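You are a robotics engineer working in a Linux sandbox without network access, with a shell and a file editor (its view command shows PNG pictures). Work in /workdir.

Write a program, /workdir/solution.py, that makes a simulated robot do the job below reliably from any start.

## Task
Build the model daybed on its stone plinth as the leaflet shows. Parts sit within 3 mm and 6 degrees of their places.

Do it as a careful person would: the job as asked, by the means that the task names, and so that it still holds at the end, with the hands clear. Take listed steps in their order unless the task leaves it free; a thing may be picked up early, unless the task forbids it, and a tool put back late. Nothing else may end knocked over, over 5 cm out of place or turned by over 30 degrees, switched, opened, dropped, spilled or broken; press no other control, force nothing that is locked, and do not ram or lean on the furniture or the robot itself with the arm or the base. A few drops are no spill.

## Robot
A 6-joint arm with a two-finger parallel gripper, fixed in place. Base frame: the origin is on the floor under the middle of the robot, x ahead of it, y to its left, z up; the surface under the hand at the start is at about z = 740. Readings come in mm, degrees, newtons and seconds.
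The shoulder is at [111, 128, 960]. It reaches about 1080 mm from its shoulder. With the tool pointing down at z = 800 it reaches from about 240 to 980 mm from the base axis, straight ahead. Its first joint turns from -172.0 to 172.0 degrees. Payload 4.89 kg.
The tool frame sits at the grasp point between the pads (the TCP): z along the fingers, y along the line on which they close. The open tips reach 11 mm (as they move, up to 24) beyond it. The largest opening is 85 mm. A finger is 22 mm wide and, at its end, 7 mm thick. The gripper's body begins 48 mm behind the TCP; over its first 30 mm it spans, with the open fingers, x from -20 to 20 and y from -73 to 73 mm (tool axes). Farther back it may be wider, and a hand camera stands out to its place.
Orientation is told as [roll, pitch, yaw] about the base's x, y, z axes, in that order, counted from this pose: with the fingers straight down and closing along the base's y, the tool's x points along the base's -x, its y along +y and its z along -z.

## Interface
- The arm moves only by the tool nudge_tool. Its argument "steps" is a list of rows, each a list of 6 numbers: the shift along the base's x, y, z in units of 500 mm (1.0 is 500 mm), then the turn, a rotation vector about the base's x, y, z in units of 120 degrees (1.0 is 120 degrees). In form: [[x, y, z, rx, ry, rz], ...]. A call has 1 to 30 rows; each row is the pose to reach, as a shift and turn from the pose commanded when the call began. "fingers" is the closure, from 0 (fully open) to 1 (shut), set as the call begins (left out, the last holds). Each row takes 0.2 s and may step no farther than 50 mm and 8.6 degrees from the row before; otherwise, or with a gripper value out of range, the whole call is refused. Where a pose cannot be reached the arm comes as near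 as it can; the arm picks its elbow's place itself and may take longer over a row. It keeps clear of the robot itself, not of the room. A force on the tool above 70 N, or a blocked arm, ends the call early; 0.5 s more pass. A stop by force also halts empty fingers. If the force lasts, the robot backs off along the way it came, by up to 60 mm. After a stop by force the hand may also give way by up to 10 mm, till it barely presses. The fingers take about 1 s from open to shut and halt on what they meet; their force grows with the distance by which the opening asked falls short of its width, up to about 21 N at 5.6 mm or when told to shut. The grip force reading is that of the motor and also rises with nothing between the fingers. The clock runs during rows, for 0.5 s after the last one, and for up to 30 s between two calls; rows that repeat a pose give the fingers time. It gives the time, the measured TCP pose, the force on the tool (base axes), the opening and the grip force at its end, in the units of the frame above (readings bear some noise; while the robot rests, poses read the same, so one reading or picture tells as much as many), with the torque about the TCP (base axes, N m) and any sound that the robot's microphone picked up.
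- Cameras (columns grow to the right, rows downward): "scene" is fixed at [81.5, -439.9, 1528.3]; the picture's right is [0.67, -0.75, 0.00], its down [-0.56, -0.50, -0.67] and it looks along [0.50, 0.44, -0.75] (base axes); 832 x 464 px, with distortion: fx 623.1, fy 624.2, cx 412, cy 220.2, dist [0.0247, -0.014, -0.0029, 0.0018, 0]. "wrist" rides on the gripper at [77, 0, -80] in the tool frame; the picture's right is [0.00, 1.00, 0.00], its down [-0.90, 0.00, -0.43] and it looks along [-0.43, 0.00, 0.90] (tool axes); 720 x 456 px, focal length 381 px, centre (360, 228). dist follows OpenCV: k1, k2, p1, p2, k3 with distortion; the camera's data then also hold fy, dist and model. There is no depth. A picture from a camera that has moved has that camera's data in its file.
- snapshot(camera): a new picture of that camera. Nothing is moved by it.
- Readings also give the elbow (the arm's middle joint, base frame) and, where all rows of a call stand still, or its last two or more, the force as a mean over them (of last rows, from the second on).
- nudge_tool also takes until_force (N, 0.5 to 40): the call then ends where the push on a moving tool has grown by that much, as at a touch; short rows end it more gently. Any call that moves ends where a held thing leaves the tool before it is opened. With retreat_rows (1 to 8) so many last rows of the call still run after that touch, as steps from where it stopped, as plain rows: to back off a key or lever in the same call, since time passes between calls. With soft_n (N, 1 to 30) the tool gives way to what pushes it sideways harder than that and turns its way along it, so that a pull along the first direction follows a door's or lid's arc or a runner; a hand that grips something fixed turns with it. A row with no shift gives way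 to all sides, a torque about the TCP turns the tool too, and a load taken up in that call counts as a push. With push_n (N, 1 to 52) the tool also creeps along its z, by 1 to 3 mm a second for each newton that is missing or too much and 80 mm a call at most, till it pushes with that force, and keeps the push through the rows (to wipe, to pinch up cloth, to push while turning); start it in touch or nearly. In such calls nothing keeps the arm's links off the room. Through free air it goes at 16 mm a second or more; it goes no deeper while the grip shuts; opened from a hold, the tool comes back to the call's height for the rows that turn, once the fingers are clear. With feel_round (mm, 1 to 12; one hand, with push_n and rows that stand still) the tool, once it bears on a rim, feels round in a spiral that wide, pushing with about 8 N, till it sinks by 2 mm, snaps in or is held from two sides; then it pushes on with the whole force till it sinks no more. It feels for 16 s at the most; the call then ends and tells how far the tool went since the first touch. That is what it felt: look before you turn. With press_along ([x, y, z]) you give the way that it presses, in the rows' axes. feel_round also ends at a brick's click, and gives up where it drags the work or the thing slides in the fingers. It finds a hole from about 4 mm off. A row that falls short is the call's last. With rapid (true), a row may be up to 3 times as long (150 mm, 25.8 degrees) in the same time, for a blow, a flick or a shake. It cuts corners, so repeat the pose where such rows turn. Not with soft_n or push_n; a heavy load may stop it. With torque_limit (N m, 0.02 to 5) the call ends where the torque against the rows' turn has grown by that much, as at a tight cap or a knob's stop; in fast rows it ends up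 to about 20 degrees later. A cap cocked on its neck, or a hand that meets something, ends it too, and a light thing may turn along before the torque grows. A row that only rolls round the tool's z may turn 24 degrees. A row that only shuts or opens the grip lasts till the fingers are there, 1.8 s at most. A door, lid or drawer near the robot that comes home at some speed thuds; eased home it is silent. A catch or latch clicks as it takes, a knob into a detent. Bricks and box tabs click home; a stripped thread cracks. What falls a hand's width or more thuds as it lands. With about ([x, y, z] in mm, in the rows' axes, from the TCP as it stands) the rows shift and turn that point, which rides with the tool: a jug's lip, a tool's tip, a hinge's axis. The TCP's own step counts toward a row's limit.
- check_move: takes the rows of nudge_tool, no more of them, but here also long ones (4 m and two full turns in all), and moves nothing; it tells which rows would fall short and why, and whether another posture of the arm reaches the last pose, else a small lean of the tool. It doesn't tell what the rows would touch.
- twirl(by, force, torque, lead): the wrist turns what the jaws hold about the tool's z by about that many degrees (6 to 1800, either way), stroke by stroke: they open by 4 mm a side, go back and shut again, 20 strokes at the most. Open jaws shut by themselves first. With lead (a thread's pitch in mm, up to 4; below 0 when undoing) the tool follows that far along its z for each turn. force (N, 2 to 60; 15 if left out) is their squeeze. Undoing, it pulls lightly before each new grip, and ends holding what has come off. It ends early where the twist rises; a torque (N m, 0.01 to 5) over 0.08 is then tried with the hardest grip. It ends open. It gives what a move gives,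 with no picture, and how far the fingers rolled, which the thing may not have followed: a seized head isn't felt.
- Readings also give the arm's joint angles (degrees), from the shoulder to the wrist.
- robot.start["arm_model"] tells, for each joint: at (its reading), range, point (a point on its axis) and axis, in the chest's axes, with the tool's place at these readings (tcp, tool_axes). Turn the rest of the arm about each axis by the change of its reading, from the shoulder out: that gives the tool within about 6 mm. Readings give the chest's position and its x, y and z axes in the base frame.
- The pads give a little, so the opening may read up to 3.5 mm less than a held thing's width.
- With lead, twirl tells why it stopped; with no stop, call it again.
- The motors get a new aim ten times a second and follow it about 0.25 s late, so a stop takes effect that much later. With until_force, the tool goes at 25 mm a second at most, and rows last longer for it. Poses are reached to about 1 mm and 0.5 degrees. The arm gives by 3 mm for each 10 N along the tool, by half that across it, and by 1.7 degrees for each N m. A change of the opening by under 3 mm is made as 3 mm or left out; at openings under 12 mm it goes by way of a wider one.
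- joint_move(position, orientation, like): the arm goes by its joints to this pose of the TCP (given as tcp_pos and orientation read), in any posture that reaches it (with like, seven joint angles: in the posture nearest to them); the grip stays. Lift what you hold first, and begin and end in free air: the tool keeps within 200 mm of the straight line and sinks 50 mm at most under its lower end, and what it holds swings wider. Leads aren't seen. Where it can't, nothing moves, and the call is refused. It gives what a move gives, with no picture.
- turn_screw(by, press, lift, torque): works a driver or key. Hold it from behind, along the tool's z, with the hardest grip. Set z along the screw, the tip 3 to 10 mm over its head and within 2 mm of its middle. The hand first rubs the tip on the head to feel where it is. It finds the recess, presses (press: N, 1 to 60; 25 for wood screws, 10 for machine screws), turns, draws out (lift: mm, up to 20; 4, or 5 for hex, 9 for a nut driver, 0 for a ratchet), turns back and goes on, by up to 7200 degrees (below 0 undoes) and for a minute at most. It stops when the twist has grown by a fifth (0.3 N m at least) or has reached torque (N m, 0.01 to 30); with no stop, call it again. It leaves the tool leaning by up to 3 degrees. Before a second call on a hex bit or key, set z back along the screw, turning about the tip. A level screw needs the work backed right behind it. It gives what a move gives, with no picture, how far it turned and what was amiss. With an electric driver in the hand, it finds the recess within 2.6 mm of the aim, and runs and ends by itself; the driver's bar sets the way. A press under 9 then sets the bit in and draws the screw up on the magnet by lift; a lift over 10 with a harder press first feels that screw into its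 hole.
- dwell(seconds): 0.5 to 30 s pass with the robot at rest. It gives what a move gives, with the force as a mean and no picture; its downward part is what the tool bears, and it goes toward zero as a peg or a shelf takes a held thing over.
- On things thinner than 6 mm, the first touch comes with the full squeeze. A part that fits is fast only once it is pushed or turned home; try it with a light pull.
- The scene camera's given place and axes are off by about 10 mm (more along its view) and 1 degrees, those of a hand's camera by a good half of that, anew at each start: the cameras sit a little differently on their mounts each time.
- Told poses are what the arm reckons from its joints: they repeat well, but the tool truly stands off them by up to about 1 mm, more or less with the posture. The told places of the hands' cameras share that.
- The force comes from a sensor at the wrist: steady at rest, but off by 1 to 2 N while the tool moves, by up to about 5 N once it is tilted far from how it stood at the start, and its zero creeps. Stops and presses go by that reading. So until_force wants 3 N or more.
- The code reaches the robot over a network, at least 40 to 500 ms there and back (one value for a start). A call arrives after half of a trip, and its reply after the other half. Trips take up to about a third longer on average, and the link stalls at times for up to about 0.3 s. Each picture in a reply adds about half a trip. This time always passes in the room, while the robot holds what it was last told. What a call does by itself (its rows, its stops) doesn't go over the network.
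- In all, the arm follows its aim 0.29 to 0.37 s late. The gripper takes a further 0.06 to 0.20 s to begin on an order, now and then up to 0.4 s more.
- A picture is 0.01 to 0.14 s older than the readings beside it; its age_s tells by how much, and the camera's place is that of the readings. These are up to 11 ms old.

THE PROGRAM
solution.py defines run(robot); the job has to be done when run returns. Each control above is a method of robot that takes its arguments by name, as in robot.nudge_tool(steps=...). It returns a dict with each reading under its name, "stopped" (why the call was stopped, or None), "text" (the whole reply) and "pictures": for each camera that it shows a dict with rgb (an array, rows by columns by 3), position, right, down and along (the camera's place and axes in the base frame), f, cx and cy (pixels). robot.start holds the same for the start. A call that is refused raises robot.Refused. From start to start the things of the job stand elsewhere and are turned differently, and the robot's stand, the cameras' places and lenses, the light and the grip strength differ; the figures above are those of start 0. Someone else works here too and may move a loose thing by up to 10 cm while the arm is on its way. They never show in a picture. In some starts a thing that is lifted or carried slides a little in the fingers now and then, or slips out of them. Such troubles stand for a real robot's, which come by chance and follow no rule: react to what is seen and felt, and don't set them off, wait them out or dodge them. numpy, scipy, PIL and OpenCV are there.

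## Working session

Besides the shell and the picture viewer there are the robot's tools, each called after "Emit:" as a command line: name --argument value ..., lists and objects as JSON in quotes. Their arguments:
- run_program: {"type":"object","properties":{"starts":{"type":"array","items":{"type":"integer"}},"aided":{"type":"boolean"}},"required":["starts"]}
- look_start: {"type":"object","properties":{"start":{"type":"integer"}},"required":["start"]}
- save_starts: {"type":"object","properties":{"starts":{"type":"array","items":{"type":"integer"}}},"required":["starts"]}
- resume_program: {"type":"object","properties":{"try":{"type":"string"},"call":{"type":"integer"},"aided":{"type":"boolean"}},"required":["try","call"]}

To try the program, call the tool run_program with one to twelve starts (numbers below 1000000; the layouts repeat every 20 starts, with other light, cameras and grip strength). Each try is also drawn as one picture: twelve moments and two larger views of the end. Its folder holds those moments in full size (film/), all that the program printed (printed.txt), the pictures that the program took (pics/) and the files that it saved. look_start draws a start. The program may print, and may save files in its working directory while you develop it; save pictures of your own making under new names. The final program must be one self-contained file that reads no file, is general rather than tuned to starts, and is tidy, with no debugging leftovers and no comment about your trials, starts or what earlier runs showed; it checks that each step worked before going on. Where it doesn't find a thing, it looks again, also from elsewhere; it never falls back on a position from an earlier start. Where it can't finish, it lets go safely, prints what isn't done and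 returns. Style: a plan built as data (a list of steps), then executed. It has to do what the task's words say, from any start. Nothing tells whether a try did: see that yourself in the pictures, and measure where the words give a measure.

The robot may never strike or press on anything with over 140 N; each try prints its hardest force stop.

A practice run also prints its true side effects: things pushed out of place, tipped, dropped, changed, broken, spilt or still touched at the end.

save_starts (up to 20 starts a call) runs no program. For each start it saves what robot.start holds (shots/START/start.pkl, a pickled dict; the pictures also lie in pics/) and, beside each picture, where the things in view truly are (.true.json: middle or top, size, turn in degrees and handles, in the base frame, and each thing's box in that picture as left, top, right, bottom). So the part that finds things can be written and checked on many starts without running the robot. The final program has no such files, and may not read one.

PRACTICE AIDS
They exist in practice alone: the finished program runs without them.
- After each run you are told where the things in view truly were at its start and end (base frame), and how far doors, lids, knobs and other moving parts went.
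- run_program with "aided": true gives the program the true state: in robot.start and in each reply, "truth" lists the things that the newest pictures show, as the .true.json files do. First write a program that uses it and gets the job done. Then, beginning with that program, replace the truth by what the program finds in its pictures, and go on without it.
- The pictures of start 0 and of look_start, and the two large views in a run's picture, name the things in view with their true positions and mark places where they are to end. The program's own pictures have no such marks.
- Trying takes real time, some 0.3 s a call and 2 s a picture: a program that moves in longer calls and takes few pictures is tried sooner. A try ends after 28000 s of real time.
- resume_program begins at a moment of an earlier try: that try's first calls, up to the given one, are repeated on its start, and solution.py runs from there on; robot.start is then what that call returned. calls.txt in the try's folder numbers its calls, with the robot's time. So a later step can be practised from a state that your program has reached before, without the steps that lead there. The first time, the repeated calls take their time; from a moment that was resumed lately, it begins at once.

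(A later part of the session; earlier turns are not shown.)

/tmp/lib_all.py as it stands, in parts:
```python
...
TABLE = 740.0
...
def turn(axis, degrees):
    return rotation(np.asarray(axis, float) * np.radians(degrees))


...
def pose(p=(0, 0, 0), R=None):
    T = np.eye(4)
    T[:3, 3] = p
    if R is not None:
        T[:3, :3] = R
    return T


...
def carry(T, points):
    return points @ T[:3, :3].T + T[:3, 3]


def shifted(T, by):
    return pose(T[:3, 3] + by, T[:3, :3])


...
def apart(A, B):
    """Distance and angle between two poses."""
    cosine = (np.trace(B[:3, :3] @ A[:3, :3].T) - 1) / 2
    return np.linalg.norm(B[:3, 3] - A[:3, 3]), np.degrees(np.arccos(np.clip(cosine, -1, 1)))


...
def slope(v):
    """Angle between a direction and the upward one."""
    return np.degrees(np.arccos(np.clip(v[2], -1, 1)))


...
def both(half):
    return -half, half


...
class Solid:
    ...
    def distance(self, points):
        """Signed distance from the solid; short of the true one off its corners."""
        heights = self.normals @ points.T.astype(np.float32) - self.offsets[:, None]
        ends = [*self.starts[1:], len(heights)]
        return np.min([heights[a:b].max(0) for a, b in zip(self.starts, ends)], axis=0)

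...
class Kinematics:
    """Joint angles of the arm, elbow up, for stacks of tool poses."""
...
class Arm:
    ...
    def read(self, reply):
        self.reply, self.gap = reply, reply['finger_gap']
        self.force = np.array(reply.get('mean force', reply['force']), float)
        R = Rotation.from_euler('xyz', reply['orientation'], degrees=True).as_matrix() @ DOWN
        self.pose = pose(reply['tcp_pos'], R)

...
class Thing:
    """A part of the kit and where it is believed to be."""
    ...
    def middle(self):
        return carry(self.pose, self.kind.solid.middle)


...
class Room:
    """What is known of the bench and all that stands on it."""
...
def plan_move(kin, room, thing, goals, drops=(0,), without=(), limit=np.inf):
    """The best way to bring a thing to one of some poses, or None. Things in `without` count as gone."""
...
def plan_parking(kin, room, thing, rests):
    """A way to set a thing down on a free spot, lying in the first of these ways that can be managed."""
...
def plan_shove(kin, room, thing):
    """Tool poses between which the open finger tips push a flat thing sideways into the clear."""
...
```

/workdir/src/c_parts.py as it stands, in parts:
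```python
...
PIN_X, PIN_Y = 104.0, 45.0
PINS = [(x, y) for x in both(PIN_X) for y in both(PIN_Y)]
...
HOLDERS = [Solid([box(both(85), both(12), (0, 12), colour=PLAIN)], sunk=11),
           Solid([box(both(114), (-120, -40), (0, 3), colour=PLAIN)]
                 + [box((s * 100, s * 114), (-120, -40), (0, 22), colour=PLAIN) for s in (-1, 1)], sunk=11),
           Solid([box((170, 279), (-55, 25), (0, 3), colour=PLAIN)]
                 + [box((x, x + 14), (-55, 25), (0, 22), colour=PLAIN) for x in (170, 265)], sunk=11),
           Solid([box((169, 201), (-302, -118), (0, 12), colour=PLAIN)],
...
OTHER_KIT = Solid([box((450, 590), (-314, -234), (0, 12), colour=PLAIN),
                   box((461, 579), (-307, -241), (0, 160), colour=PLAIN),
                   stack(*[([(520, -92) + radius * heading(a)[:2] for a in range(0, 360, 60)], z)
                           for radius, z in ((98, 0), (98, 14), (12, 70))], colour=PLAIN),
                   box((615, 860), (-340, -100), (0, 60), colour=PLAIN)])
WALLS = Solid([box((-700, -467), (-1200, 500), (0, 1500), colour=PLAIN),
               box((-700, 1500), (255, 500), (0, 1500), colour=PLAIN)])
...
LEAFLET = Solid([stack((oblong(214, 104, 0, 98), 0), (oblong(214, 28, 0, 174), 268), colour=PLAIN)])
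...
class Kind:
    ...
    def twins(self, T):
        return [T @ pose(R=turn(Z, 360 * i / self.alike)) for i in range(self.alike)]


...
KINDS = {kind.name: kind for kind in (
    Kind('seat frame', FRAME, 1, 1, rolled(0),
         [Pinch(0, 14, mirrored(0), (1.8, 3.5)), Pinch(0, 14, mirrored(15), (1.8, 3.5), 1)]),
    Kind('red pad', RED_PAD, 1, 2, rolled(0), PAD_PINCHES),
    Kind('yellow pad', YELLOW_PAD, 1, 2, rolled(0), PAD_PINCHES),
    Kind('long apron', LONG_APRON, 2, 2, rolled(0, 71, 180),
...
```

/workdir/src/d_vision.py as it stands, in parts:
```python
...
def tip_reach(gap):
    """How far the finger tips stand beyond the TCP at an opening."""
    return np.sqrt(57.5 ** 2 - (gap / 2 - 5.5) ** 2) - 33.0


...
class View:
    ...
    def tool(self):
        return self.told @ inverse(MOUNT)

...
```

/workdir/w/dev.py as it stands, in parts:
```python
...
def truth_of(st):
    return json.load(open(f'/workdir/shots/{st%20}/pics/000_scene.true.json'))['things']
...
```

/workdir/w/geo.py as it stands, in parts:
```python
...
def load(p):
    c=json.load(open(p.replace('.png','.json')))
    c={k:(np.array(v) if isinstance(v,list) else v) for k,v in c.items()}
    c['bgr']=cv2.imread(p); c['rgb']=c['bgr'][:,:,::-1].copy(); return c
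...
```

```bash
cd /workdir && cat > src/i_plan.py <<'E'
# ---------------------------------------------------------------- the plan

@dataclass(eq=False)
class Step:
    """One part to put in. Its place is in the plinth's frame, with y toward the daybed's back.

    It slides in over its last `depth` mm. Where the fingers can't follow it all the way, it is let
    go from one of the heights in `drops` and then pressed home. A `firm` part has no play.
    """
    name: str
    place: tuple
    yaw: float = 0.0
    depth: float = 0.0
    drops: tuple = (0.0,)
    firm: bool = False

    @property
    def kind(self):
        return KINDS[self.name]

    @property
    def seat(self):
        return pose(self.place, turn(Z, self.yaw))


PLAN = [
    *(Step('leg', (x, y, 6), depth=10, firm=True) for x, y in PINS),
    *(Step('short apron', (x, 0, 34), yaw=90, depth=21, firm=True) for x in both(PIN_X)),
    *(Step('long apron', (0, y, 34), depth=16, firm=True) for y in both(PIN_Y)),
    Step('seat frame', (0, 0, 56), depth=11, firm=True),
    Step('yellow pad', (0, -19.1, 64), depth=4),
    Step('red pad', (0, 18.6, 64), depth=12, drops=(5.8,)),
    *(Step('bolster', (x, 0, 76), yaw=90) for x in both(86)),
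    Step('low table', (0, 0, 76), yaw=90),
    *(Step('cushion', (x, 0, 76)) for x in both(50)),
    Step('backrest', (0, 47, 58), depth=10, firm=True),
    *(Step('armrest', (x, -5, 58), yaw=90, depth=10, drops=(0, 2, 4.2), firm=True) for x in both(106)),
]

# Looks at the plinth that calibrate the camera: turn from its bearing, elevation, distance.
CALIBRATION = [(-100, 65, 270), (-60, 85, 250), (0, 50, 290), (20, 88, 240), (90, 60, 270), (120, 85, 250)]
# Places on the bench to look at in a survey, with the elevation to look from.
SURVEY = ([(x, -370, 85) for x in range(-330, 331, 165)] + [(x, -220, 85) for x in range(330, -331, -165)]
          + [(-330, 60, 75)] + [(x, -70, 85) for x in range(-330, 331, 165)] + [(330, 60, 75)])


E
cat > w/t3.py <<'E'
exec(open('/workdir/w/dev.py').read())
def room_of(st,flip=1):
    tr=truth_of(st); start=pickle.load(open(f'/workdir/shots/{st}/start.pkl','rb')); kin=Kinematics(start)
    p=tr[0]; room=Room(pose((*p['centre'][:2],TABLE),turn(Z,p['yaw'])))
    b=[t for t in tr if 'backrest' in t['name']][0]; S=room.bench=pose((*b['centre'][:2],TABLE),turn(Z,b['yaw']))
    room.holders=[(h,S) for h in HOLDERS]; room.clutter=[(WALLS,S),(OTHER_KIT,S),(LEAFLET,S@pose((-50,50,0))),(LEAFLET,S@pose((730,38,0)))]
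    for t in tr[1:]:
        k=[k for k in KINDS.values() if k.name.split()[-1] in t['name'] and k.name.split()[0] in t['name']][0]
        R=turn(Z,t['yaw']+90*(k.name=='bolster'))@turn(Y if k.name=='leg' else X,flip*t['tilt'])
        T=pose(t['centre']-R@k.solid.middle,R)
        low=carry(T,k.solid.corners)[:,2].min()
        if low<TABLE+1.2: T=shifted(T,(TABLE-low)*Z)
        room.things.append(Thing(k,T))
    return room,kin
def desc(m):
    a,b=m.thing.pose@m.grip.tool,m.goal@m.grip.tool
    tip=m.grip.tool[:3,3]+tip_reach(m.grip.width)*m.grip.tool[:3,2]
    return f"{m.cost:.1f} w{m.grip.width:.0f} tip{tip.round().astype(int).tolist()} tilt {slope(-a[:3,2]):.0f}/{slope(-b[:3,2]):.0f} gaps {m.take_gap}/{m.leave_gap} drop {m.drop}"
if __name__=='__main__':
  for st in map(int,sys.argv[2:]):
    room,kin=room_of(st); t0=time.time(); print('==',st)
    for step in PLAN:
        goals=step.kind.twins(room.plinth@step.seat)
        loose=room.loose(step.kind)
        if not loose:
            room.things.append(Thing(step.kind,goals[0],True)); continue
        moves=[m for t in loose if (m:=plan_move(kin,room,t,goals,step.drops))]
        if moves:
            m=min(moves,key=lambda m:m.cost); th=m.thing
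            if m.cost>float(sys.argv[1]): print('  ',step.name,desc(m))
        else:
            th=loose[0]; m=plan_parking(kin,room,th,th.kind.rests)
            print('  ',step.name,'NO MOVE',th.middle.round(),round(slope(th.pose[:3,2])),'park:',m and (desc(m),round(slope(m.goal[:3,2]))), 'shove', (s:=plan_shove(kin,room,th)) and (round(slope(-s[0][:3,2])),apart(s[0],s[1])[0].round()))
        th.pose=goals[0]; th.built=True
    print('   time',round(time.time()-t0))
E
python3 w/t3.py 0 0
```

```text
== 0
   leg 0.1 w18 tip[4, 0, 19] tilt 0/0 gaps 36/30 drop 0.0
   leg 0.1 w18 tip[4, 0, 19] tilt 0/0 gaps 36/30 drop 0.0
   leg 0.1 w18 tip[0, 4, 19] tilt 0/0 gaps 36/30 drop 0.0
   leg 0.7 w18 tip[0, 0, 19] tilt 10/10 gaps 36/30 drop 0.0
   short apron 0.1 w18 tip[0, 0, 12] tilt 0/0 gaps 36/30 drop 0.0
   short apron NO MOVE [ 561. -242.  751.] 0 park: ('1.4 w70 tip[0, 2, 18] tilt 0/0 gaps 85/82 drop 0', 0) shove None
   long apron 0.4 w18 tip[32, 0, 12] tilt 0/0 gaps 36/30 drop 0.0
   long apron 0.4 w18 tip[32, 0, 12] tilt 0/0 gaps 36/30 drop 0.0
   seat frame 0.2 w14 tip[0, 0, 2] tilt 0/0 gaps 32/26 drop 0.0
   yellow pad 0.3 w37 tip[-18, 0, 6] tilt 0/0 gaps 55/49 drop 0.0
   red pad NO MOVE [608. 500. 746.] 0 park: None shove (25, np.float64(48.0))
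   bolster 0.1 w15 tip[0, 0, 3] tilt 0/0 gaps 33/27 drop 0.0
   backrest 0.3 w8 tip[45, 0, 24] tilt 0/0 gaps 26/20 drop 0.0
   armrest 2.0 w8 tip[0, 0, 30] tilt 0/0 gaps 26/20 drop 4.2
   armrest 2.0 w8 tip[0, 0, 30] tilt 0/0 gaps 26/20 drop 4.2
   time 22
```

```bash
cd /workdir && (python3 w/t3.py 2.1 1 2 3 4 5 6 7 8 9 10 > /tmp/a.txt & python3 w/t3.py 2.1 11 12 13 14 15 16 17 18 19 > /tmp/b.txt; wait); cat /tmp/a.txt /tmp/b.txt | sed 's/np.float64//' | grep -v time
```

```text
== 1
   short apron 5.2 w18 tip[0, 0, 9] tilt 40/40 gaps 36/30 drop 0.0
   red pad NO MOVE [745. 594. 746.] 0 park: ('5.6 w37 tip[-70, 0, 8] tilt 30/30 gaps 55/49 drop 0', 0) shove (25, (48.0))
== 2
   red pad 5.1 w37 tip[-45, 0, 8] tilt 0/0 gaps 55/49 drop 5.8
== 3
   red pad 6.0 w37 tip[-45, 0, 8] tilt 0/0 gaps 55/49 drop 5.8
== 4
   leg 3.3 w18 tip[-8, 0, 24] tilt 35/30 gaps 36/30 drop 0.0
   short apron NO MOVE [ 778. -248.  749.] 90 park: ('2.9 w70 tip[0, 2, -4] tilt 20/7 gaps 85/82 drop 0', 63) shove None
   red pad 5.6 w37 tip[70, 0, 8] tilt 0/0 gaps 49/49 drop 5.8
== 5
   short apron 5.2 w70 tip[0, -14, 16] tilt 20/20 gaps 85/82 drop 0.0
   red pad 2.7 w37 tip[-18, 0, 8] tilt 0/0 gaps 55/49 drop 5.8
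== 6
   leg 3.8 w18 tip[-4, 0, 19] tilt 32/40 gaps 36/30 drop 0.0
   short apron NO MOVE [952. -97. 753.] 177 park: ('7.3 w70 tip[0, 4, 10] tilt 27/60 gaps 85/82 drop 0', 90) shove None
   red pad NO MOVE [645. 541. 746.] 0 park: None shove (25, (48.0))
== 7
   short apron 5.7 w70 tip[0, -14, 16] tilt 20/20 gaps 85/82 drop 0.0
   short apron 6.6 w70 tip[0, 12, 14] tilt 13/40 gaps 85/82 drop 0.0
   red pad NO MOVE [ 833. -209.  746.] 0 park: ('3.5 w37 tip[-70, 0, 6] tilt 20/20 gaps 55/49 drop 0', 0) shove (25, (48.0))
== 8
   short apron NO MOVE [758.  10. 751.] 180 park: ('7.1 w70 tip[0, 4, 10] tilt 30/60 gaps 85/82 drop 0', 90) shove None
   red pad 5.7 w37 tip[70, 0, 8] tilt 0/0 gaps 49/49 drop 5.8
   armrest 2.2 w8 tip[10, 0, 30] tilt 0/0 gaps 26/20 drop 4.2
== 9
   short apron 6.9 w70 tip[0, 14, 14] tilt 33/30 gaps 85/82 drop 0.0
   red pad NO MOVE [723. 444. 746.] 0 park: None shove (25, (48.0))
== 10
   red pad 2.7 w37 tip[-18, 0, 8] tilt 0/0 gaps 55/49 drop 5.8
== 11
   short apron 4.7 w18 tip[-10, 0, 9] tilt 40/40 gaps 36/30 drop 0.0
   red pad 2.7 w37 tip[-18, 0, 8] tilt 0/0 gaps 55/49 drop 5.8
== 12
   red pad 2.7 w37 tip[18, 0, 8] tilt 0/0 gaps 55/49 drop 5.8
== 13
   leg 5.4 w18 tip[-4, 0, 19] tilt 50/40 gaps 36/30 drop 0.0
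   red pad 2.8 w37 tip[18, 0, 8] tilt 0/0 gaps 55/49 drop 5.8
   armrest 2.2 w8 tip[10, 0, 30] tilt 0/0 gaps 26/20 drop 4.2
   armrest 2.2 w8 tip[0, 0, 30] tilt 0/0 gaps 26/20 drop 4.2
== 14
   red pad NO MOVE [612. 438. 746.] 0 park: ('3.5 w37 tip[-70, 0, 6] tilt 10/10 gaps 49/49 drop 0', 0) shove (25, (48.0))
== 15
   red pad NO MOVE [663. 595. 746.] 0 park: None shove (25, (48.0))
== 16
   red pad 3.9 w37 tip[-18, 0, 8] tilt 0/0 gaps 55/49 drop 5.8
== 17
   red pad 4.4 w37 tip[-70, 0, 8] tilt 0/0 gaps 55/49 drop 5.8
== 18
   leg NO MOVE [ 312. -587.  764.] 45 park: None shove None
   red pad NO MOVE [ 801. -178.  746.] 0 park: None shove (25, (48.0))
== 19
   red pad 2.7 w37 tip[-18, 0, 8] tilt 0/0 gaps 55/49 drop 5.8
```

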